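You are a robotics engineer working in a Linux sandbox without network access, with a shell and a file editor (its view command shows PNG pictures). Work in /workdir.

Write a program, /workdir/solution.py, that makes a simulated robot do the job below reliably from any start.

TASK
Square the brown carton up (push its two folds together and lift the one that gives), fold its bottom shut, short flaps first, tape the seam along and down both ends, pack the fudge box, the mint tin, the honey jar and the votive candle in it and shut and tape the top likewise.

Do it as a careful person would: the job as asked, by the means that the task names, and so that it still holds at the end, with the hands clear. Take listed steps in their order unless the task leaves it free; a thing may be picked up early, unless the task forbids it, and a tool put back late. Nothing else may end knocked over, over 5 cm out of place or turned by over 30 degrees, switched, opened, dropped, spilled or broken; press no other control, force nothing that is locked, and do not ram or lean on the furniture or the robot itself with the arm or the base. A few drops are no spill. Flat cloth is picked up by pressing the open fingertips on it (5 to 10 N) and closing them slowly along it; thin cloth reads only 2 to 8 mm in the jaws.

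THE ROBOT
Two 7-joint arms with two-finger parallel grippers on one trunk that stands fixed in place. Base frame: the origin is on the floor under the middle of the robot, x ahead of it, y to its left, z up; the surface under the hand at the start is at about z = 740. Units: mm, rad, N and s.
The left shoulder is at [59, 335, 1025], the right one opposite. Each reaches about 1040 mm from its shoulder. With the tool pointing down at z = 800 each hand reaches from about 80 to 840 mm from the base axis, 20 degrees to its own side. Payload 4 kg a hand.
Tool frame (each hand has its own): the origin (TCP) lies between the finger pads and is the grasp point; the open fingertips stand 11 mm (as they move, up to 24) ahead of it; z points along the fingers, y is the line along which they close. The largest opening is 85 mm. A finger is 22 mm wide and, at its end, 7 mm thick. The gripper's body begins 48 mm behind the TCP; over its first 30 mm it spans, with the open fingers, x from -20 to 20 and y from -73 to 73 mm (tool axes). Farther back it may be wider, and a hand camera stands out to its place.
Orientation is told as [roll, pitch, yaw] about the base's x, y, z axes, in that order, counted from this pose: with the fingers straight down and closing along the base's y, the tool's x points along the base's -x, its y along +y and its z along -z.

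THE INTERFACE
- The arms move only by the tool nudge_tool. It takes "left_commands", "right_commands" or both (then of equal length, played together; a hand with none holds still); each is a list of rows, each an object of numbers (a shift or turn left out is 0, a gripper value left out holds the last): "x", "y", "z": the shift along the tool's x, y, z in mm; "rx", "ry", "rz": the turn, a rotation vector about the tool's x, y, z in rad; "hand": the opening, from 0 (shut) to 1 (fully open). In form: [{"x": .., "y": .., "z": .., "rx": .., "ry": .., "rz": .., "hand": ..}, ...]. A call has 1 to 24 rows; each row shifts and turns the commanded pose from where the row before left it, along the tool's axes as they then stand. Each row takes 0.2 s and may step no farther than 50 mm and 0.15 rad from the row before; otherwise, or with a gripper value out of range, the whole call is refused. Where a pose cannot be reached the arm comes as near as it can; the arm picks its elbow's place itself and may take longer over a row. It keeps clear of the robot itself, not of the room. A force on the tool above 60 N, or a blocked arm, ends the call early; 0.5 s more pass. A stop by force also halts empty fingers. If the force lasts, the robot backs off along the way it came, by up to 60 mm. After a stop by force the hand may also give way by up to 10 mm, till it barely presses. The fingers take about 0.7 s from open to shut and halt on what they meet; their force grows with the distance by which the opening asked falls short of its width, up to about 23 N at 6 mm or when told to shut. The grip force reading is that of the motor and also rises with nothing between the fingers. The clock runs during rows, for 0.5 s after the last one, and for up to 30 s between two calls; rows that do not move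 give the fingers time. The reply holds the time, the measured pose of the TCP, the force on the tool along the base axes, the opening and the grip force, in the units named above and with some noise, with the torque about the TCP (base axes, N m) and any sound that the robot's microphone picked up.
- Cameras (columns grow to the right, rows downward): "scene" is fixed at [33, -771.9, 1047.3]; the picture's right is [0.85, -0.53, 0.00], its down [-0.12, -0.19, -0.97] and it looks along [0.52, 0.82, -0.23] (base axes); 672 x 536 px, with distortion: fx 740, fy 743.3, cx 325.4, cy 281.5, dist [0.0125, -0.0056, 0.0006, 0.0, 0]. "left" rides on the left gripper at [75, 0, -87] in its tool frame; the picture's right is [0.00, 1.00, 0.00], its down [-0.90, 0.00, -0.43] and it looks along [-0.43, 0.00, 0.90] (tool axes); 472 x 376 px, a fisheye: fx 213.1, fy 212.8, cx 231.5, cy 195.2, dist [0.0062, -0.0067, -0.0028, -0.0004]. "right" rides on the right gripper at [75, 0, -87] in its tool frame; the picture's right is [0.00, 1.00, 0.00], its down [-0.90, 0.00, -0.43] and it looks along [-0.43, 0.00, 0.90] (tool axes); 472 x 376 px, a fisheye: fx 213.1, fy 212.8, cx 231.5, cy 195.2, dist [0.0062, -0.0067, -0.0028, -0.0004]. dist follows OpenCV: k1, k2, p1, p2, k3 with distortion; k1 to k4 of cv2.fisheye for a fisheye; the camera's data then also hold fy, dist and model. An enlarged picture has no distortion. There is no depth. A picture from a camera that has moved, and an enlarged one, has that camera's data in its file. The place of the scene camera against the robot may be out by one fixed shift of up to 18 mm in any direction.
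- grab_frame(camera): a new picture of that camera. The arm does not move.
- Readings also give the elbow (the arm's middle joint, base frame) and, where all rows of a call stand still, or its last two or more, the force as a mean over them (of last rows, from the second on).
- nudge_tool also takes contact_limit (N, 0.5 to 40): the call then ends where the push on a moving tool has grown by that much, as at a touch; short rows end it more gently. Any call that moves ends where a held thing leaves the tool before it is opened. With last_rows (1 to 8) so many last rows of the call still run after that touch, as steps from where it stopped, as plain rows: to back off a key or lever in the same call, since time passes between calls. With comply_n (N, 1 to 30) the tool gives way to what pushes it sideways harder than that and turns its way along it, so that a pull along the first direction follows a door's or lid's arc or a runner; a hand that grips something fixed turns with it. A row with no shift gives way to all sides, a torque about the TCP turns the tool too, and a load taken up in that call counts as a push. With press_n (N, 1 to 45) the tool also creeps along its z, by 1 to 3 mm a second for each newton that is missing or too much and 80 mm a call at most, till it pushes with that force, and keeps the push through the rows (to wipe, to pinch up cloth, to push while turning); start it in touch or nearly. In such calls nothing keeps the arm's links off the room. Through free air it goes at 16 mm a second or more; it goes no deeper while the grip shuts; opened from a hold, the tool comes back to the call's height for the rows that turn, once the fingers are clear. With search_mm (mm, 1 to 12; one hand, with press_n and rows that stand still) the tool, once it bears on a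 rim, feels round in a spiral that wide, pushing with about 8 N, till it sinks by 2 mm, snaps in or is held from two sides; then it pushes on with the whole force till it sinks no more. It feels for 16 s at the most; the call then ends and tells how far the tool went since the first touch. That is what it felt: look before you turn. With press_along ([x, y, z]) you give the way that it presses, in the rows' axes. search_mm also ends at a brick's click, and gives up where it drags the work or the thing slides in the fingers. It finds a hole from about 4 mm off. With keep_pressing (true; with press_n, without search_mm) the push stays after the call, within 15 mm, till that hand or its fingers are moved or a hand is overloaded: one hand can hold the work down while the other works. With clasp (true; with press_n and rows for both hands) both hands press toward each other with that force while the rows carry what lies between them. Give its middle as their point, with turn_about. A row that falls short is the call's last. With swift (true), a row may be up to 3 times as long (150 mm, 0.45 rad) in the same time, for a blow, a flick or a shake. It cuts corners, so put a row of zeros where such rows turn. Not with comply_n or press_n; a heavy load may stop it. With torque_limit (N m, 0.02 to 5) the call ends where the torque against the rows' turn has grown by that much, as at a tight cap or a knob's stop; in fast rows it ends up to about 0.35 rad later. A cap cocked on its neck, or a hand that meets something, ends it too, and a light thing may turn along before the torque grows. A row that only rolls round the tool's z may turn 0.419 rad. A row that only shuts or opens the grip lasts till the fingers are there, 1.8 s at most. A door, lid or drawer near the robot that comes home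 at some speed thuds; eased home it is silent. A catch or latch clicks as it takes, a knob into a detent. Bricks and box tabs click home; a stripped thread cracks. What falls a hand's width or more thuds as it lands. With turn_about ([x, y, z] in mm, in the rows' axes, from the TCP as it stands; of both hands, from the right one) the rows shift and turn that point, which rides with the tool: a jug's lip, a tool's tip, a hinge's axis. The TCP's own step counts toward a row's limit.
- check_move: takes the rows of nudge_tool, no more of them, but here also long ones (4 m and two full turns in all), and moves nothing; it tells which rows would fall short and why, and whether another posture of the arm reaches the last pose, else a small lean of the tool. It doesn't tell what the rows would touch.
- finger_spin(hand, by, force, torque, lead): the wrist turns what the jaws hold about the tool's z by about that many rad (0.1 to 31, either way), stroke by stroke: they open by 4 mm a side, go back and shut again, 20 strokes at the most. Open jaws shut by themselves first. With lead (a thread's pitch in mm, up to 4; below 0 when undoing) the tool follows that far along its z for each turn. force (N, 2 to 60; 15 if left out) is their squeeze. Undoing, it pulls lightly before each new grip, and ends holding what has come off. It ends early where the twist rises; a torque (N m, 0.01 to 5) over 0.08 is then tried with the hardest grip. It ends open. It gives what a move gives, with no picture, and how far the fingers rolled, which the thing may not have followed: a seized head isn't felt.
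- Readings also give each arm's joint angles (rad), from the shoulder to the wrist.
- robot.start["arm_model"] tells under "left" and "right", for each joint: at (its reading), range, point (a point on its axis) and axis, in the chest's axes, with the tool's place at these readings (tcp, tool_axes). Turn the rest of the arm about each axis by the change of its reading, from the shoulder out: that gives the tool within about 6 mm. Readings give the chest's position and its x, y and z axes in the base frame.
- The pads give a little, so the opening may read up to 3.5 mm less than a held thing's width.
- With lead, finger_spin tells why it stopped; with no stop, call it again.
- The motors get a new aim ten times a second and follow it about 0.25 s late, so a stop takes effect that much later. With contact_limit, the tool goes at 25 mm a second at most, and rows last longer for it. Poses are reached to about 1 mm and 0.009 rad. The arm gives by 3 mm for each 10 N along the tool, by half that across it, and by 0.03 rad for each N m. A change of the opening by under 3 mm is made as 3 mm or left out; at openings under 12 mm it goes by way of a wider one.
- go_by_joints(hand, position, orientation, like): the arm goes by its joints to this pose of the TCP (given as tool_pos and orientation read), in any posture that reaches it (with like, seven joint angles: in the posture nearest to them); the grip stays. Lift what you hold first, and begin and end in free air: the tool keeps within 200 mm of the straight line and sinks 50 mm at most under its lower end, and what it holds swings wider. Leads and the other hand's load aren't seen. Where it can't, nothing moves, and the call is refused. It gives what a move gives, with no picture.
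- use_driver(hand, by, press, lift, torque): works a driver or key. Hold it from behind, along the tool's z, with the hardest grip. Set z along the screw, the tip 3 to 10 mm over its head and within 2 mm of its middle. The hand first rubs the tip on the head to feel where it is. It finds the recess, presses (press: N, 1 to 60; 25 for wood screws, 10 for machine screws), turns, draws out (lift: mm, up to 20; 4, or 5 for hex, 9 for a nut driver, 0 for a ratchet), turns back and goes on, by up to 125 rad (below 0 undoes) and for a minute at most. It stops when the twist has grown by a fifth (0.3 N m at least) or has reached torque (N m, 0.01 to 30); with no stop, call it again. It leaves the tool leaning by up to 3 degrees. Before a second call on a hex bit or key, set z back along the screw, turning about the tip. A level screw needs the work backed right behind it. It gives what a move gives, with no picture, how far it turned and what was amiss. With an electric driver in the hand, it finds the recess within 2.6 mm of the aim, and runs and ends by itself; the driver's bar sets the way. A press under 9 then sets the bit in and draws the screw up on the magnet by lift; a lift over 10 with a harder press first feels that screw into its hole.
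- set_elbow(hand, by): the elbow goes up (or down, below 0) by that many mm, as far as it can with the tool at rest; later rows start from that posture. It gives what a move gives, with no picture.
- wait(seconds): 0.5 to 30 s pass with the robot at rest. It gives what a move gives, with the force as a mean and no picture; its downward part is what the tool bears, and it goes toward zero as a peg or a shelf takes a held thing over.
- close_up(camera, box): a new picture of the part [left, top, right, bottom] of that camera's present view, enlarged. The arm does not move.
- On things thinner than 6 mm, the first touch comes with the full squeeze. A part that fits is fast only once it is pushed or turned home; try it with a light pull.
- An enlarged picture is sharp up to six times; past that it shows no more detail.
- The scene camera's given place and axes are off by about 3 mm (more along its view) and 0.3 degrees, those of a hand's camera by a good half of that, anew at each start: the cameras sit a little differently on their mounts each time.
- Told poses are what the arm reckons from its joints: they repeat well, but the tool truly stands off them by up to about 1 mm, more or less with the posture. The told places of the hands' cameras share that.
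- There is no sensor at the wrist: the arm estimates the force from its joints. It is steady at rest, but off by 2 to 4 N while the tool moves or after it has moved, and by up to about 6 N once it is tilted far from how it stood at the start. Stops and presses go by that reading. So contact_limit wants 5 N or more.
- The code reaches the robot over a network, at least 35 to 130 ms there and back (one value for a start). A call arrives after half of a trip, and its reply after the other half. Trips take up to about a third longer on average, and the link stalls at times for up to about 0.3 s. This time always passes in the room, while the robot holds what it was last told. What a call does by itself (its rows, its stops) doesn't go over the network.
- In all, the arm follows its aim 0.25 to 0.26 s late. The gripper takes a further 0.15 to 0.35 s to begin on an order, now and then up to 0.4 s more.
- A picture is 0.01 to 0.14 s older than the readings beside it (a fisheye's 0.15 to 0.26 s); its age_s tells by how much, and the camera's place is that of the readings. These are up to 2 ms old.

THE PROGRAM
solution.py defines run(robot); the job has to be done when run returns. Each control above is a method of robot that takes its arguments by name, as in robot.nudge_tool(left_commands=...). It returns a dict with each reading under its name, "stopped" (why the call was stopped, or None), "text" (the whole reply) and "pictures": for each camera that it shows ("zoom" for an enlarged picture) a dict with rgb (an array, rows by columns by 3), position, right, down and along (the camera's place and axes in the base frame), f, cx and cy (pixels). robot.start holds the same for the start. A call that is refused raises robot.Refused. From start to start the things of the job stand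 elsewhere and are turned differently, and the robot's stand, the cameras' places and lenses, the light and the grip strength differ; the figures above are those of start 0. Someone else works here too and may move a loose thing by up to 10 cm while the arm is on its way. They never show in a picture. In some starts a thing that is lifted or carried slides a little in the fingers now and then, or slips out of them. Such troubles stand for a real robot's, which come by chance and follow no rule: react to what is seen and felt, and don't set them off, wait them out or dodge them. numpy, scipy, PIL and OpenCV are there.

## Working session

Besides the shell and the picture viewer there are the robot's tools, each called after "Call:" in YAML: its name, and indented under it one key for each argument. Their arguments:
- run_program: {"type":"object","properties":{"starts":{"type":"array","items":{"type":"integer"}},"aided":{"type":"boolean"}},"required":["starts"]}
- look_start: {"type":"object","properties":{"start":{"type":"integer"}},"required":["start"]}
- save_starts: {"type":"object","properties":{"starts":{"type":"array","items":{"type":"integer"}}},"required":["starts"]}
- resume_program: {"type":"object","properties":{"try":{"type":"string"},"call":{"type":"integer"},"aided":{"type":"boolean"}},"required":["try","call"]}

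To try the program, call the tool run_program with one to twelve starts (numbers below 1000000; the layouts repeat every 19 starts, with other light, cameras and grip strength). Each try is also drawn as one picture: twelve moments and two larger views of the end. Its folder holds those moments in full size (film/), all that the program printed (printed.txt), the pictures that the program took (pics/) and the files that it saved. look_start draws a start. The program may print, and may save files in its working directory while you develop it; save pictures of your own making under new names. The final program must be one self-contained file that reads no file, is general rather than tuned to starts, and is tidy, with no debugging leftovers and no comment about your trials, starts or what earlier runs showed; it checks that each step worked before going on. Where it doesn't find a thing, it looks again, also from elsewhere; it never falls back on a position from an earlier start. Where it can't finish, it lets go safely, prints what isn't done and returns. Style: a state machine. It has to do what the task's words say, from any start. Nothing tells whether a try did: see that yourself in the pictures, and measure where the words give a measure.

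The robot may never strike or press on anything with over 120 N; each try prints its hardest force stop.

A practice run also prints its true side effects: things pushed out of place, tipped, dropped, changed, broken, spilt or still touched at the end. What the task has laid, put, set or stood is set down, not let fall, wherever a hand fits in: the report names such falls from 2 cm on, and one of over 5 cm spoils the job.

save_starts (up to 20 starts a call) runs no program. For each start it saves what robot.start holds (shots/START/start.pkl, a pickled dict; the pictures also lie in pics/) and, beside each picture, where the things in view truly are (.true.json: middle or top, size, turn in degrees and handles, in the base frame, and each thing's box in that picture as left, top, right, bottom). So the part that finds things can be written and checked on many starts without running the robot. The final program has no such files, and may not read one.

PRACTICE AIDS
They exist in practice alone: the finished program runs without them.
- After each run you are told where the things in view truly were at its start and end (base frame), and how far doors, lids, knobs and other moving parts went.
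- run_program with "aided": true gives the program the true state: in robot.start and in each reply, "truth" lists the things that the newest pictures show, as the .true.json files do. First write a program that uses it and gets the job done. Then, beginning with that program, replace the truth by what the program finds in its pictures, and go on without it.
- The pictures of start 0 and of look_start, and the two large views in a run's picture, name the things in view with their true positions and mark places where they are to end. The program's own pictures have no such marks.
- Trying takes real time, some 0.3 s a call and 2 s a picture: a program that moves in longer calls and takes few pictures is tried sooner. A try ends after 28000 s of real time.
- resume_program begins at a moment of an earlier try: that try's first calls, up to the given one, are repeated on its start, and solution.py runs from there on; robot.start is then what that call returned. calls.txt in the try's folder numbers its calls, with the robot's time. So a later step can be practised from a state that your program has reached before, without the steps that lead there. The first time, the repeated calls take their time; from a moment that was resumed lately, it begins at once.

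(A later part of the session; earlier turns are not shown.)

View /workdir/pics/m.png

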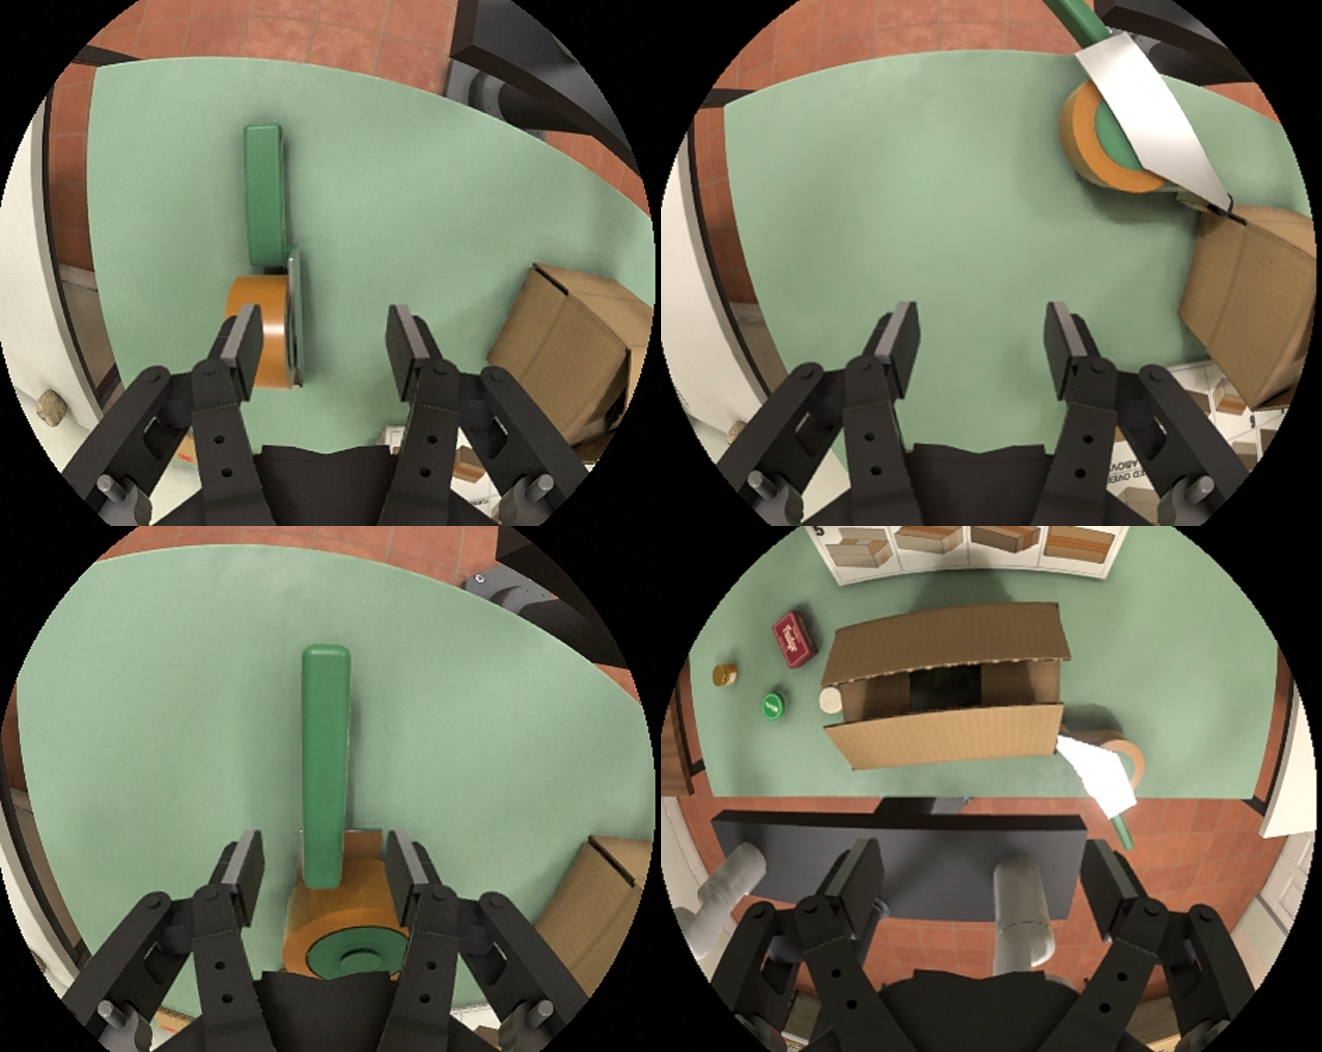

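```bash
cd /workdir; wc -l src/*.py; cat src/a_base.py
```

```text
  304 src/a_base.py
  279 src/b_vision.py
  216 src/c_motion.py
  722 src/d_job.py
 1521 total
"""Square up a flat carton, tape its bottom, pack four goods into it and tape its top.

Lengths are in mm, angles in degrees and forces in N. A waypoint is (position, orientation)
or (position, orientation, opening). The job is the state machine in class Job.
"""
import math
import re
from collections import Counter, namedtuple
from contextlib import suppress
from functools import partial
from itertools import product, zip_longest

import cv2
import numpy as np
from scipy.spatial import ConvexHull
from scipy.spatial.transform import Rotation

X, Y, Z = np.eye(3)
HANDS = ("left", "right")
SIDE = {"left": 1, "right": -1}
TABLE = 740.0
FULL_OPENING = 85.0
CAMERA_OUT, CAMERA_BACK = 75.0, 87.0
WRIST_BACK = 309.0
USUAL_POSTURE = [0.0, 0.3, 0.0, 1.5, 0.0, 1.3, 0.0]
EASY_REACH, FULL_REACH = (300.0, 660.0), (280.0, 705.0)

BOARD = 3.5
FLAP = 75.0
HALF_LENGTH, HALF_WIDTH, HALF_TUBE = 113.5, 78.5, 125.5
FLAT_HALF_LENGTH, FLAT_THICKNESS = 185.0, 10.0
TOP = {"bottom": TABLE + 180.0, "top": TABLE + 106.0}

GUN_LEVEL = TABLE + 29.0
GUN_GRIP = np.array([-70.0, -17.0, 7.0])
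GUN_ROLL = np.array([35.0, 7.5, 0.0])
GUN_ROLLER = np.array([141.0, -50.0, 0.0])
GUN_HANG = (-59.0, 17.5, 60.5, 45.4)

# Up to the height that is shiny, a good mirrors the table. The slot is (across, along) in the
# carton. To keep clear of the walls the hand tilts across the carton and leans along it.
Good = namedtuple("Good", "name length width height shiny slot tilt lean")
GOODS = (
    Good("fudge box", 92.0, 50.0, 30.0, 0.0, (-27.0, 14.0), -15.0, 11.0),
    Good("mint tin", None, 52.0, 25.0, 15.0, (0.0, -66.0), 0.0, 15.0),
    Good("honey jar", None, 44.0, 42.0, 0.0, (32.0, 26.0), 17.0, 7.0),
    Good("votive candle", None, 44.0, 39.0, 0.0, (32.0, -26.0), 17.0, 7.0),
)

# How the carton is opened: its angle, how far it is rolled on the table, the squeeze, where its
# lowest fold lies, how far the backing finger reaches past its fold, and both fingers' leans.
Bend = namedtuple("Bend", "opened rolled squeeze hinge overlap back_lean lift_lean")
LIFTING = ((8, 8, 14, -35, 0, 0, 4), (12, 12, 10, -35, 0, 0, 4), (20, 20, 6, -37, 0, 0, 4))
OPENING = ((25, 12, 6, -45, 0, 0, 4), (30, 0, 5, -55, 0, 0, 4), (45, 0, 4, -65, 2, 8, 4),
           (60, 0, 4, -75, 6, 16, 6), (75, 0, 4, -75, 12, 20, 14), (90, 2, 4, -75, 20, 22, 28),
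           (105, 15, 4, -75, 20, 20, 32), (120, 30, 4, -75, 20, 18, 32), (130, 40, 4, -75, 20, 15, 32),
           (135, 45, 7, -75, 20, 15, 32))
EASING = ((120, 30, 3, -75, 20, 18, 32), (105, 15, 2, -75, 20, 20, 32), (90, 3, 0, -75, 20, 22, 30),
          (75, 3, -3, -75, 20, 22, 25))

# A colour is a stretch in (log R/G, log G/B) relative to the table's, a radius about it,
# and a range of log brightness.
COLOURS = {
    "table": ((0.0, 0.0), (0.02, 0.02), 0.10, (-1.6, 1.0)),
    "card": ((0.36, 0.12), (0.54, 0.55), 0.14, (-2.0, 1.0)),
    "tape": ((0.54, 0.58), (0.64, 0.90), 0.20, (-1.6, 1.0)),
    "handle": ((-0.28, 0.15), (-0.42, 0.24), 0.16, (-1.6, 0.3)),
    "rubber": ((0.15, -0.20), (0.20, -0.05), 0.25, (-4.0, -0.8)),
    "paper": ((0.16, -0.16), (0.22, -0.07), 0.12, (-0.4, 1.0)),
    "fudge box": ((0.45, -0.10), (1.30, -0.18), 0.18, (-2.0, 0.5)),
    "mint tin": ((-0.25, 0.27), (-1.20, 0.58), 0.22, (-1.4, 0.6)),
    "honey jar": ((0.36, 0.65), (0.44, 1.00), 0.20, (-1.4, 0.6)),
    "votive candle": ((0.17, -0.14), (0.23, -0.03), 0.12, (-0.1, 1.0)),
}


class Setback(Exception):
    """A step did not work."""


class OutOfReach(Setback):
    """An arm fell short of its waypoint."""


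# ---------------------------------------------------------------- geometry

def vec(*values):
    return np.array(values, float)


def norm(v):
    return float(np.linalg.norm(v))


def unit(v):
    return np.asarray(v, float) / np.linalg.norm(v, axis=-1, keepdims=True)


def sin(degrees):
    return math.sin(math.radians(degrees))


def cos(degrees):
    return math.cos(math.radians(degrees))


def wrap(degrees, period=360.0):
    return (degrees + period / 2) % period - period / 2


def heading(degrees):
    return vec(cos(degrees), sin(degrees), 0)


def bearing(v):
    return math.degrees(math.atan2(v[1], v[0]))


def turn(axis, degrees):
    return cv2.Rodrigues(unit(axis) * math.radians(degrees))[0]


def frame(z, x):
    """The tool's axes with the fingers along z and the camera towards x."""
    z = unit(z)
    x = unit(x - z * (x @ z))
    return np.column_stack([x, np.cross(z, x), z])


def finger_length(opening):
    """How far the fingertips stand ahead of the TCP."""
    return math.sqrt(56.8 ** 2 - (37.06 - (FULL_OPENING - opening) / 2) ** 2) - 32.04


def tip_at(point, axes, opening=0.0):
    """The waypoint that has the fingertips at the point."""
    return point - axes[:, 2] * finger_length(opening), axes, opening


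def raised(waypoint, height):
    return (waypoint[0] + Z * height, *waypoint[1:])


def lack(value, wanted):
    return np.maximum(0.0, wanted - value)


class Place:
    """A spot on the table, with the axes n (at the yaw) and t (to the left of n)."""

    def __init__(self, x, y, yaw=0.0):
        self.x, self.y, self.yaw = float(x), float(y), float(yaw)
        self.n, self.t = heading(yaw), heading(yaw + 90)
        self.foot = vec(x, y, 0)

    @property
    def values(self):
        return self.x, self.y, self.yaw

    def at(self, n, t, z):
        return self.foot + self.n * n + self.t * t + Z * z

    def world(self, points):
        return self.foot + np.asarray(points, float) @ np.array([self.n, self.t, Z])

    def local(self, points):
        return (points - self.foot) @ np.column_stack([self.n, self.t, Z])

    def towards(self, other, share):
        return Place(*(a + (b - a) * share for a, b in zip(self.values, other.values)))

    def close_to(self, other, distance, angle):
        return norm(self.foot - other.foot) <= distance and abs(wrap(self.yaw - other.yaw, 180)) <= angle


# ---------------------------------------------------------------- shapes
# A shape is a function of (x, y, yaw, ...) that gives convex parts as (points, colour).

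def slab(ns, ts, zs):
    return np.array([(n, t, z) for n in ns for t in ts for z in zs], float)


def block(half_n, half_t, z0, z1):
    return slab((-half_n, half_n), (-half_t, half_t), (z0, z1))


def drum(centre, radius, z0, z1):
    return np.array([centre + heading(a) * radius + Z * z
                     for a in range(0, 360, 10) for z in (z0, z1)])


def flat_shape(x, y, yaw):
    return [(Place(x, y, yaw).world(block(half_n, half_t, TABLE, TABLE + FLAT_THICKNESS)), "card")
            for half_n, half_t in ((HALF_TUBE, FLAT_HALF_LENGTH - 3), (HALF_TUBE - FLAP, FLAT_HALF_LENGTH))]


def tube_shape(x, y, yaw, height):
    return [(Place(x, y, yaw).world(block(HALF_TUBE, HALF_LENGTH, TABLE, TABLE + height)), "card")]


def open_shape(end):
    """The standing carton with all four upper flaps up."""
    rim = TOP[end] + FLAP - BOARD

    def shape(x, y, yaw, skew=0.0):
        points = np.vstack([block(HALF_WIDTH, HALF_LENGTH, TABLE, TOP[end] - 2 * BOARD),
                            block(HALF_WIDTH, HALF_LENGTH - 6, rim, rim),
                            block(HALF_WIDTH - 6, HALF_LENGTH, rim - BOARD, rim - BOARD)])
        points[:, 1] += points[:, 0] * sin(skew)
        return [(Place(x, y, yaw).world(points), "card")]
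    return shape


def roof_shape(end):
    """The standing carton with its short flaps down and its long flaps at two angles."""
    hinge = TOP[end] - BOARD

    def shape(x, y, yaw, far=90.0, near=90.0):
        parts = [block(HALF_WIDTH, HALF_LENGTH, TABLE, hinge - 1)]
        for side, angle in ((1, far), (-1, near)):
            parts.append(np.array([
                (side * (HALF_WIDTH - BOARD - r * sin(angle) + d * cos(angle)), t,
                 hinge + r * cos(angle) + d * sin(angle))
                for r in (0, FLAP) for d in (0, BOARD) for t in (3.5 - HALF_LENGTH, HALF_LENGTH - 3.5)]))
        return [(Place(x, y, yaw).world(part), "card") for part in parts]
    return shape


# A form of the carton: its shape, that shape's further values, and its outline from above.
Form = namedtuple("Form", "name shape extra half_sizes level")
FLAT = Form("flat", flat_shape, (), (HALF_TUBE, FLAT_HALF_LENGTH), TABLE + FLAT_THICKNESS)
TUBE = Form("squared up", tube_shape, (2 * HALF_WIDTH,), (HALF_TUBE, HALF_LENGTH), TABLE + 2 * HALF_WIDTH)


def open_form(end):
    return Form("open", open_shape(end), (0.0,), (HALF_WIDTH, HALF_LENGTH), TOP[end] + FLAP - BOARD)


def roof_form(end, angle):
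    return Form("folded", roof_shape(end), (angle, angle), (HALF_WIDTH, HALF_LENGTH), TOP[end])


def good_shape(good):
    if good.length:
        points = block(good.length / 2, good.width / 2, TABLE, TABLE + good.height)
    else:
        points = drum(0 * X, good.width / 2, TABLE + good.shiny, TABLE + good.height)
    return lambda x, y, yaw=0.0: [(Place(x, y, yaw).world(points), "not table")]


GUN_PARTS = ((drum(GUN_ROLL, 54, -24, 24), "tape"),
             (slab((-153, -22), (-27, -7), (-16, 16)), "handle"),
             (drum(GUN_ROLLER, 12, -27, 27), "rubber"))
HELD_GUN_PARTS = ((np.vstack([GUN_PARTS[0][0], drum(GUN_ROLLER, 12, -24, 24)]), "tape"), GUN_PARTS[1])


def gun_shape(x, y, yaw):
    return [(Place(x, y, yaw).world(points + Z * GUN_LEVEL), colour) for points, colour in GUN_PARTS]


def gun_axes(droop):
    """The hanging gun's axes in the tool's frame."""
    return np.column_stack([vec(-cos(droop), 0, sin(droop)), Y, vec(-sin(droop), 0, -cos(droop))])


def held_gun_shape(position, axes):
    """The gun in a hand, as a function of its middle in the tool's frame and its droop."""
    def shape(x, y, z, droop):
        return [(position + (points @ gun_axes(droop).T + vec(x, y, z)) @ axes.T, colour)
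                for points, colour in HELD_GUN_PARTS]
    return shape


def leaflet_shape(x, y, yaw):
    points = np.vstack([slab((0, 192), (-210, 210), (TABLE,)), slab((136,), (-210, 210), (TABLE + 266,))])
    return [(Place(x, y, yaw).world(points), "paper")]


def hand_balls(opening):
    """Balls (x, y, z, radius) in the tool's frame that hold the hand and its wrist."""
    half, end = opening / 2, finger_length(opening)
    balls = [(0, 0, -90, 45), (0, 0, -140, 45), (0, 0, -200, 48), (0, 0, -260, 50), (0, 0, -309, 55),
             (78, 0, -90, 22), (-42, 0, -110, 22)]
    for s in (1, -1):
        balls += [(0, s * (half + 3), end - 11, 11), (0, s * (half + 6), end - 30, 13),
                  (0, s * (half * 0.6 + 22), -40, 18), (0, s * (41 + half * 0.3), -72, 20),
                  (60, s * 25, -165, 25)]
    return np.array(balls, float)


class Obstacles:
    """Convex parts to keep a hand clear of."""

    def __init__(self, parts):
        self.faces = [ConvexHull(points).equations for points, _ in parts]

    def distance(self, points):
        return np.min([(points @ f[:, :3].T + f[:, 3]).max(axis=1) for f in self.faces], axis=0)

    def room(self, position, axes, opening=0.0):
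        balls = hand_balls(opening)
        return float((self.distance(position + balls[:, :3] @ axes.T) - balls[:, 3]).min())
```

```bash
cd /workdir; cat src/b_vision.py
```

```text
# ---------------------------------------------------------------- vision

def colour_ratios(rgb):
    logs = np.log(cv2.GaussianBlur(np.asarray(rgb, np.float32) + 2, (0, 0), 0.7))
    return np.dstack([logs[..., 0] - logs[..., 1], logs[..., 1] - logs[..., 2], logs[..., 1]])


def table_colour(rgb):
    """The ratios of the green table top, which fills much of the picture."""
    ratios = colour_ratios(rgb)
    green = (ratios[..., 0] < -0.05) & (ratios[..., 0] > -0.5) & (ratios[..., 2] > math.log(60))
    if green.mean() < 0.03:
        raise Setback("the table is not in view")
    return np.median(ratios[green], axis=0)


class View:
    """A picture of a hand's fisheye camera, without what the hand and its load hide."""

    def __init__(self, picture, reference, position, axes, opening, loaded=False):
        self.picture = picture
        self.eye = np.array(picture["position"], float)
        self.axes = np.column_stack([picture["right"], picture["down"], picture["along"]])
        self.ratios = colour_ratios(picture["rgb"]) - reference
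        self.layers = {"rgb": np.asarray(picture["rgb"], np.float32),
                       "yellow": self.ratios[..., 1].astype(np.float32)}
        rows, columns = np.indices(self.ratios.shape[:2])
        seen = (np.hypot(columns - picture["cx"], rows - picture["cy"]) < 1.07 * picture["f"])
        seen = seen.astype(np.uint8)
        half, end = opening / 2, finger_length(opening)
        for s in (1, -1):
            for points in (slab((-13, 13), (s * (half - 2), s * (half + 11)), (end + 2, end - 40)),
                           np.vstack([slab((-16, 18), (s * (half - 2), s * (half + 26)), (end - 36,)),
                                      slab((-22, 22), (0, s * 80), (-70,))])):
                self.hide(seen, position + points @ axes.T)
        self.hide(seen, position + slab((-22, 22), (-45, 45), (-45, -80)) @ axes.T)
        if loaded:
            self.hide(seen, position + slab((-50, 50), (-half - 3, half + 3), (-15, 35)) @ axes.T)
        self.layers["seen"] = seen.astype(np.float32)

    def hide(self, seen, points):
        cv2.fillConvexPoly(seen, cv2.convexHull(np.round(self.project(points)).astype(np.int32)), 0)

    def project(self, points):
        p, (k1, k2, k3, k4) = self.picture, self.picture["dist"][:4]
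        local = (points - self.eye) @ self.axes
        radius = np.hypot(local[..., 0], local[..., 1]) + 1e-9
        angle = np.minimum(np.arctan2(radius, local[..., 2]), 1.5)
        a2 = angle * angle
        scale = angle * (1 + a2 * (k1 + a2 * (k2 + a2 * (k3 + a2 * k4)))) / radius
        return np.stack([p["cx"] + p["f"] * local[..., 0] * scale,
                         p["cy"] + p["fy"] * local[..., 1] * scale], axis=-1)

    def pixel_size(self, points):
        return np.linalg.norm(points - self.eye, axis=1) / self.picture["f"]

    def layer(self, colour):
        """How much each pixel is of that colour, from 0 to 1."""
        if colour.startswith("not "):
            return 1 - self.layer(colour[4:])
        if colour not in self.layers:
            start, end, radius, (darkest, brightest) = COLOURS[colour]
            offset, stretch = self.ratios[..., :2] - start, np.subtract(end, start)
            share = np.clip(offset @ stretch / (stretch @ stretch), 0, 1)
            distance = np.linalg.norm(offset - share[..., None] * stretch, axis=-1)
            light = np.minimum(self.ratios[..., 2] - darkest, brightest - self.ratios[..., 2])
            like = np.minimum(0.5 + 1.5 * (1 - distance / radius), 0.5 + 2.5 * light)
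            self.layers[colour] = np.clip(like, 0, 1).astype(np.float32)
        return self.layers[colour]

    def sample(self, colour, points):
        """The layer at a two-dimensional array of points."""
        pixels = self.project(points).astype(np.float32)
        return cv2.remap(self.layer(colour), pixels[..., 0], pixels[..., 1], cv2.INTER_LINEAR)

    def share(self, colour, points):
        """How much of what is seen of the points has that colour."""
        seen = self.sample("seen", points[None])
        return float((self.sample(colour, points[None]) * seen).sum() / max(seen.sum(), 0.5 * len(points)))


def level_grid(centre, half_x, half_y, z, step):
    xs, ys = (np.arange(-(half // step), half // step + 1) * step for half in (half_x, half_y))
    return vec(centre[0], centre[1], z) + xs[:, None, None] * X + ys[None, :, None] * Y


def outline_bands(half_n, half_t, inner, gap, outer):
    """A pattern: bands inside and outside a rectangle, or a circle where half_t is None."""
    def bands(n, t):
        depth = np.hypot(n, t) - half_n if half_t is None else np.maximum(abs(n) - half_n, abs(t) - half_t)
        return (depth < 0) & (depth > -inner), (depth > gap) & (depth < gap + outer)
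    return bands, math.hypot(half_n, half_t or 0) + 1.5 * (gap + outer)


def search(views, pattern, colours, z, near, reach, yaws=(0,), step=3.0):
    """Where at height z the pattern's two areas best show the two colours: score, place, view."""
    bands, size = pattern
    grid = level_grid(near, reach + size, reach + size, z, step)
    allowed = np.abs(grid[..., :2] - near[:2]).max(axis=-1) <= reach
    window = level_grid((0, 0), size, size, 0, step)
    seen = [view.sample("seen", grid) for view in views]
    maps = [[view.sample(colour, grid) * mask for colour in colours] for view, mask in zip(views, seen)]
    best = (0.0, None, None)
    for yaw in yaws:
        kernels = [(band / band.sum()).astype(np.float32)
                   for band in bands(window @ heading(yaw), window @ heading(yaw + 90))]
        for view, mask, layers in zip(views, seen, maps):
            score = allowed.astype(np.float32)
            for kernel, layer in zip(kernels, layers):
                score *= cv2.filter2D(layer, -1, kernel) / (0.15 + 0.85 * np.maximum(
                    cv2.filter2D(mask, -1, kernel), 0.5))
            cell = np.unravel_index(score.argmax(), score.shape)
            if score[cell] > best[0]:
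                best = (float(score[cell]), Place(*grid[cell][:2], yaw), view)
    return best


def silhouette(view, parts, spacing=3.0):
    """For each part, its uncovered outline: corner pairs, shares between them and normals."""
    cones = []
    for points, _ in parts:
        rays = points - view.eye
        local = rays @ frame(rays.mean(axis=0), view.axes[:, 0])
        first = cv2.convexHull((1000 * local[:, :2] / local[:, 2:]).astype(np.float32),
                               returnPoints=False).ravel()
        second = np.roll(first, -1)
        normals = unit(np.cross(rays[first], rays[second]))
        cones.append((first, second, normals * -np.sign(normals @ rays.mean(axis=0))[:, None]))
    outlines = []
    for (points, _), (first, second, normals) in zip(parts, cones):
        lengths = np.linalg.norm(points[second] - points[first], axis=1)
        ends = np.cumsum(lengths)
        along = np.arange(spacing / 2, ends[-1], spacing)
        edge = np.searchsorted(ends, along)
        share = (1 - (ends[edge] - along) / lengths[edge])[:, None]
        beyond = points[first[edge]] * (1 - share) + points[second[edge]] * share + 4 * normals[edge]
        bare = np.all([((beyond - view.eye) @ cone[2].T).max(axis=1) > 0 for cone in cones], axis=0)
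        outlines.append((first[edge][bare], second[edge][bare], share[bare], normals[edge][bare]))
    return outlines


def edge_offsets(view, colour, points, normals, reach):
    """How far along each normal the colour ends, how clearly, and whether that is in view."""
    step = view.pixel_size(points).mean() / 2
    count, width = int(reach / step) + 3, 6
    offsets = np.arange(-count - width, count + width + 1) * step
    lines = points[:, None] + normals[:, None] * offsets[None, :, None]
    kernel = np.r_[np.ones(width), 0, -np.ones(width)][None].astype(np.float32) / width
    seen = cv2.erode(view.sample("seen", lines), np.ones((1, 2 * width + 1), np.uint8)) > 0.99
    drop = cv2.filter2D(view.sample(colour, lines), -1, kernel) * seen
    peak = (drop * (1 - 0.3 * np.abs(offsets) / offsets[-1]))[:, width:-width].argmax(axis=1) + width
    rows, window = np.arange(len(peak)), np.arange(-4, width + 1)
    blend = view.sample("rgb", lines)[rows[:, None], peak[:, None] + window]
    blend = blend - blend[:, -1:]
    inside = (blend * blend[:, :1]).sum(axis=2) / ((blend[:, :1] ** 2).sum(axis=2) + 1e-6)
    edge = offsets[peak] + (window[0] - 0.5 + np.clip(inside, 0, 1).sum(axis=1)) * step
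    return edge, drop[rows, peak], seen[:, count + width]


Fit = namedtuple("Fit", "values support doubt")
SWELL = 0.5


def fit(views, shape, values, spread, reaches=(14, 10, 6, 4, 3)):
    """Move a shape's outline onto the edges in the views; spread is how far the values may be off.

    Blur makes an outline swell or shrink all round, which is one more unknown. The support is
    the share of the visible outline that found its edge; the doubt tells for each value how
    loosely the edges fix it.
    """
    start = np.array(values, float)
    values, prior = start.copy(), np.diag(1 / np.array([*spread, SWELL]) ** 2)
    for reach in reaches:
        parts = shape(*values)
        nudged = [shape(*(values + 0.1 * row)) for row in np.eye(len(values))]
        slopes, errors, found = [np.empty((0, len(prior)))], [[]], [np.empty(0, bool)]
        for view in views:
            for k, (first, second, share, normals) in enumerate(silhouette(view, parts)):
                if not len(first):
                    continue
                points, *moved = (p[k][0][first] * (1 - share) + p[k][0][second] * share
                                  for p in (parts, *nudged))
                error, height, seen = edge_offsets(view, parts[k][1], points, normals, reach)
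                columns = [((m - points) * normals).sum(axis=1) / 0.1 for m in moved]
                slopes.append(np.column_stack([*columns, view.pixel_size(points)])[seen])
                errors.append(error[seen])
                found.append(height[seen] > 0.35)
        slopes, errors, found = np.vstack(slopes), np.hstack(errors), np.hstack(found)
        if found.sum() < 12:
            return Fit(values, 0.0, np.array(spread, float))
        change = np.zeros(len(prior))
        for scale in (reach, reach / 2, reach / 3):
            weight = found / (1 + ((errors - slopes @ change) / scale) ** 2) / 4
            information = slopes.T @ (slopes * weight[:, None]) + prior
            change = np.linalg.solve(information, slopes.T @ (weight * errors) + prior @ [*(start - values), 0])
        values = values + change[:-1]
    support = float(np.mean(found & (np.abs(errors - slopes @ change) < 3)))
    return Fit(values, support, np.sqrt(np.diag(np.linalg.inv(information)))[:-1])


def settle(views, shape, place, extra=(), least=0.5):
    """The fit of a thing on the table from a rough place on, or None if it does not hold."""
    result = fit(views, shape, (*place.values, *extra), (30, 30, 15, *[20] * len(extra)))
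    return result if result.support >= least and result.doubt[:2].max() < 2.5 else None


def find_carton(views, form, near, reach):
    """The fit of the carton in that form, at the place expected or within reach of it."""
    result = settle(views, form.shape, near, form.extra, least=0.7)
    if result:
        return result
    score, place, view = search(views, outline_bands(*form.half_sizes, 10, 2, 10), ("card", "not card"),
                                form.level, near.foot, reach, range(-88, 90, 4), 4.0)
    return settle([view], form.shape, place, form.extra) if score > 0.25 else None


def carton_place(result):
    return Place(*result.values[:2], wrap(result.values[2], 180))


def find_good(views, good, near, reach):
    half = good.width / 2
    sizes, yaws = ((good.length / 2, half), range(-90, 90, 10)) if good.length else ((half, None), (0,))
    score, place, view = search(views, outline_bands(*sizes, 60, 5, 12), (good.name, "table"),
                                TABLE + good.height, near.foot, reach, yaws)
    result = score > 0.25 and settle([view], good_shape(good), place, least=0.4)
    return Place(*result.values) if result else None


def find_gun(views, near, reach):
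    """The gun's place, from the roll about its hub and the way that the handle points."""
    score, roll, view = search(views, outline_bands(36, None, 36, 4, 13), ("handle", "tape"),
                               GUN_LEVEL + 24, near.foot, reach)
    if score < 0.3:
        return None
    handle = slab(np.arange(-145, -30, 5), (-22, -17, -12), (GUN_LEVEL + 16,))
    places = [Place(*Place(roll.x, roll.y, yaw).world(-GUN_ROLL)[:2], yaw) for yaw in range(-180, 180, 2)]
    place = max(places, key=lambda p: view.share("handle", p.world(handle)))
    result = settle([view], gun_shape, place, least=0.4)
    return Place(*result.values) if result else None


def find_leaflet(views, near, reach):
    """The middle of the leaflet's white lower edge."""
    def bands(n, t):
        return ((n > 0) & (n < 10) & (abs(t) < 205),
                (n > -16) & (n < -4) & (abs(t) < 205) | (n > 0) & (n < 25) & (abs(abs(t) - 245) < 20))
    score, place, _ = search(views, (bands, 280), ("paper", "not paper"), TABLE, near.foot, reach,
                             range(-30, 31, 2), 4.0)
    return place if score > 0.3 else None


def slot_side(views, flat):
    """1 if the slot between the upper flaps is nearer to the left fold, else -1."""
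    def darkness(side):
        points = flat.world(slab(np.r_[-115:-60:4, 60:115:4], side * np.arange(28, 44), (TABLE + FLAT_THICKNESS,)))
        return sum(view.share("not card", points) for view in views)
    return 1 if darkness(1) >= darkness(-1) else -1


def colour_inside(view, good, carton):
    """The greatest share of the good's colour in a patch of its size over the carton's floor."""
    grid = carton.world(slab(range(-60, 61, 2), range(-96, 97, 2), (TABLE + BOARD + good.height,)))
    grid = grid.reshape(61, -1, 3)
    return cv2.blur(view.sample(good.name, grid) * view.sample("seen", grid), (15, 15)).max()


def lies_inside(view, good, carton):
    return colour_inside(view, good, carton) > 0.25


def taped_share(view, carton, alongs, heights):
    """At how many of these places the seam's middle is yellower than the card to both sides."""
    def yellow(ns):
        points = carton.world(slab(ns, alongs, heights)).reshape(len(ns), -1, 3)
        return view.sample("yellow", points).mean(axis=0)
    card = np.minimum(yellow((-50, -45, -40)), yellow((40, 45, 50)))
    return float(np.mean(np.minimum(yellow((-12, -8, -4)), yellow((4, 8, 12))) > card + 0.17))
```

```bash
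cd /workdir; cat src/c_motion.py
```

```text
# ---------------------------------------------------------------- motion

class Arm:
    """What one arm can reach."""

    def __init__(self, start, hand):
        model, chest = start["arm_model"][hand], np.array(start["chest axes"], float)
        self.shoulder = model["point"][1] @ chest + start["chest position"]
        self.roll_sense = np.sign(np.dot(model["axis"][6], model["tool_axes"][2]))
        self.middle_roll = 12.0 * SIDE[hand]

    def roll(self, position, orientation):
        """How far the wrist is rolled in a pose with the fingers down and the elbow up."""
        roll = bearing(self.wrist(position, orientation)) - bearing(orientation[:, 0])
        return self.middle_roll + wrap(roll - self.middle_roll)

    def wrist(self, position, orientation, *_):
        """Where the wrist is in that pose, from the shoulder."""
        return position - orientation[:, 2] * WRIST_BACK - self.shoulder

    def strain(self, waypoints):
        """By how much the wrist comes too near to the shoulder or too far from it."""
        distances = [norm(self.wrist(*waypoint)) for waypoint in waypoints]
        return lack(min(distances), FULL_REACH[0]) + lack(FULL_REACH[1], max(distances))

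    def eased(self, waypoint):
        """The waypoint, shifted level as far as it takes to be within easy reach."""
        wrist = self.wrist(*waypoint)
        level = np.clip(norm(wrist[:2]), *np.sqrt(lack(wrist[2] ** 2, np.square(EASY_REACH))))
        return (waypoint[0] + (level / norm(wrist[:2]) - 1) * wrist * (1, 1, 0), *waypoint[1:])


class Leg:
    """The way between two waypoints: a straight line, a swing of the fingers and a twist about them."""

    def __init__(self, start, end):
        self.start, self.end = start, end
        axis = np.cross(start[1][:, 2], end[1][:, 2])
        self.axis = axis if norm(axis) > 1e-9 else X
        self.swing = math.degrees(math.atan2(norm(axis), start[1][:, 2] @ end[1][:, 2]))
        self.twist = bearing((turn(self.axis, self.swing) @ start[1]).T @ end[1][:, 0])
        self.length = norm(end[0] - start[0])

    @property
    def angle(self):
        return math.hypot(self.swing, self.twist)

    def pose(self, share):
        return (self.start[0] + (self.end[0] - self.start[0]) * share,
                turn(self.axis, self.swing * share) @ self.start[1] @ turn(Z, self.twist * share), *self.end[2:])


class Hands:
    """Both arms, moved through waypoints in the base frame."""

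    def __init__(self, robot):
        self.robot, self.reading = robot, robot.start
        self.arms = {hand: Arm(robot.start, hand) for hand in HANDS}
        self.aim = {hand: self.pose(hand) for hand in HANDS}
        self.zero = {hand: np.zeros(3) for hand in HANDS}
        self.load = dict.fromkeys(HANDS)
        self.table = {}
        self.sounds = []

    def pose(self, hand):
        orientation = Rotation.from_euler("xyz", self.reading[hand + "_orientation"]).as_matrix()
        return np.array(self.reading[hand + "_tool_pos"], float), orientation @ np.diag([-1.0, 1.0, -1.0])

    def opening(self, hand):
        return float(np.clip(self.reading[hand + "_width"], 0, FULL_OPENING))

    def force(self, hand):
        """The force on the tool since the last true_up."""
        return np.array(self.reading[hand + "_ft_force"], float) - self.zero[hand]

    def true_up(self, *hands):
        """In free air: take the measured pose for the aim and the measured force for none."""
        for hand in hands or HANDS:
            position, orientation = self.pose(hand)
            askew = Rotation.from_matrix(orientation.T @ self.aim[hand][1]).magnitude() > 0.015
            self.aim[hand] = position, orientation if askew else self.aim[hand][1]
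            self.zero[hand] = np.array(self.reading[hand + "_ft_force"], float)

    def wait(self, seconds):
        self.take(self.robot.wait(seconds=seconds))

    def take(self, reading):
        self.reading = reading
        self.sounds += re.findall(r"heard: ([^\n]*)", reading["text"])

    def heard(self, sound):
        return any(sound in line for line in self.sounds)

    def view(self, hand, picture):
        if hand not in self.table:
            self.table[hand] = table_colour(picture["rgb"])
        return View(picture, self.table[hand], *self.pose(hand), self.opening(hand), bool(self.load[hand]))

    def look(self, *hands):
        self.wait(0.5)
        return [self.view(hand, self.robot.grab_frame(camera=hand)["pictures"][hand]) for hand in hands]

    def grip(self, hand, opening):
        self.go(**{hand: [(*self.aim[hand], opening)]})
        self.wait(0.5)

    def twisted(self, hand):
        """Whether the arm has turned over at its shoulder or its wrist."""
        return np.abs(self.reading[hand + "_joint angles"])[[2, 4]].max() > 1.7

    def untwist(self, hand):
        """Give the arm its usual posture, with the hand where it is."""
        self.take(self.robot.go_by_joints(hand=hand, position=self.reading[hand + "_tool_pos"],
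                                          orientation=self.reading[hand + "_orientation"], like=USUAL_POSTURE))
        self.true_up(hand)

    def eased(self, hand, waypoint):
        return self.arms[hand].eased(waypoint)

    def strain(self, pairs):
        return sum(self.arms[hand].strain(way) for hand, way in zip(HANDS, zip(*pairs)))

    def shifted(self, hand, shift, *opening):
        return (self.aim[hand][0] + shift, self.aim[hand][1], *opening)

    def both(self, pairs, **options):
        """Go through pairs of (left, right) waypoints."""
        return self.go([pair[0] for pair in pairs], [pair[1] for pair in pairs], **options)

    def go(self, left=(), right=(), step=48.0, spin=8.3, touch=None):
        """Go through the waypoints, the hands reaching their k-th ones together.

        No row is longer than step or turns by more than spin. With touch, a push of that
        many N ends the move, and the result is False.
        """
        legs = {hand: self.legs(hand, way) for hand, way in zip(HANDS, (left, right)) if len(way)}
        poses = {hand: [] for hand in legs}
        for together in zip_longest(*legs.values()):
            count = max(max(1, math.ceil(max(leg.length / step, leg.angle / spin) - 1e-6))
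                        for leg in together if leg)
            for hand, leg in zip(legs, together):
                poses[hand] += [leg.pose((k + 1) / count) if leg else poses[hand][-1] for k in range(count)]
        return self.play(poses, touch)

    def legs(self, hand, way):
        """The legs between the waypoints: the long way round where the wrist's stop is between."""
        arm, legs = self.arms[hand], []
        roll = arm.roll_sense * math.degrees(self.reading[hand + "_joint angles"][6])
        for start, end in zip([self.aim[hand], *way], way):
            leg = Leg(start, end)
            roll += leg.twist
            if end[1][2, 2] < -0.8:
                wanted = arm.roll(*end[:2])
                turns = round((wanted - roll) / 360)
                if leg.angle > 40:
                    leg.twist, roll = leg.twist + 360 * turns, wanted
                else:
                    roll = wanted - 360 * turns
            legs.append(leg)
        return legs

    def play(self, poses, touch):
        """Send the poses as rows, 24 to a call."""
        for first in range(0, max(map(len, poses.values())), 24):
            arguments = {"contact_limit": touch} if touch else {}
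            for hand, way in poses.items():
                rows = arguments[hand + "_commands"] = []
                for position, orientation, *opening in way[first:first + 24]:
                    here, axes = self.aim[hand]
                    change = np.r_[axes.T @ (position - here), Rotation.from_matrix(axes.T @ orientation).as_rotvec()]
                    rows.append(dict(zip(("x", "y", "z", "rx", "ry", "rz"), map(float, change))))
                    if opening:
                        rows[-1]["hand"] = min(1.0, opening[0] / FULL_OPENING)
                    self.aim[hand] = position, orientation
            self.take(self.robot.nudge_tool(**arguments))
            stop = self.reading["stopped"] or ""
            short = re.search(r"[^\n]*out of reach[^\n]*", self.reading["text"])
            if not (stop or short):
                continue
            aims = self.aim
            self.aim = {hand: self.pose(hand) if stop or hand in poses else aims[hand] for hand in HANDS}
            if "left the tool" in stop:
                row = first + int(re.search(r"row (\d+)", stop).group(1))
                rest = {hand: way[min(row, len(way) - 1):] for hand, way in poses.items()}
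                self.wait(0.5)
                self.check_loads()
                return self.go(**{hand: rest.get(hand, [aims[hand]]) for hand in HANDS}, touch=touch)
            if touch and "as much as was asked" in stop:
                return False
            raise Setback(stop) if stop else OutOfReach(short.group(0))
        self.check_loads()
        return True

    def check_loads(self):
        for hand, load in self.load.items():
            if load and self.opening(hand) < 8:
                self.load[hand] = None
                raise Setback(f"the {load} slipped out of the {hand} hand")


def above(point, distance, yaw=0.0, opening=FULL_OPENING):
    """The waypoint that has a hand's camera that far over the point."""
    return (point + Z * (distance - CAMERA_BACK) - heading(yaw) * CAMERA_OUT,
            frame(-Z, heading(yaw)), opening)


def clasp(point, along, gap, camera, slant):
    """Both shut hands at the carton's end walls, their fingers slanted about the camera's side."""
    outward, pair = np.cross(camera, along), []
    for side in (1, -1):
        axes = frame(-side * along * cos(slant) - outward * sin(slant), camera)
        upper_edge = 7 * (outward * cos(slant) - side * along * sin(slant))
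        pair.append(tip_at(point + side * along * (HALF_LENGTH + gap) + 7 * outward - upper_edge, axes))
    return pair
```

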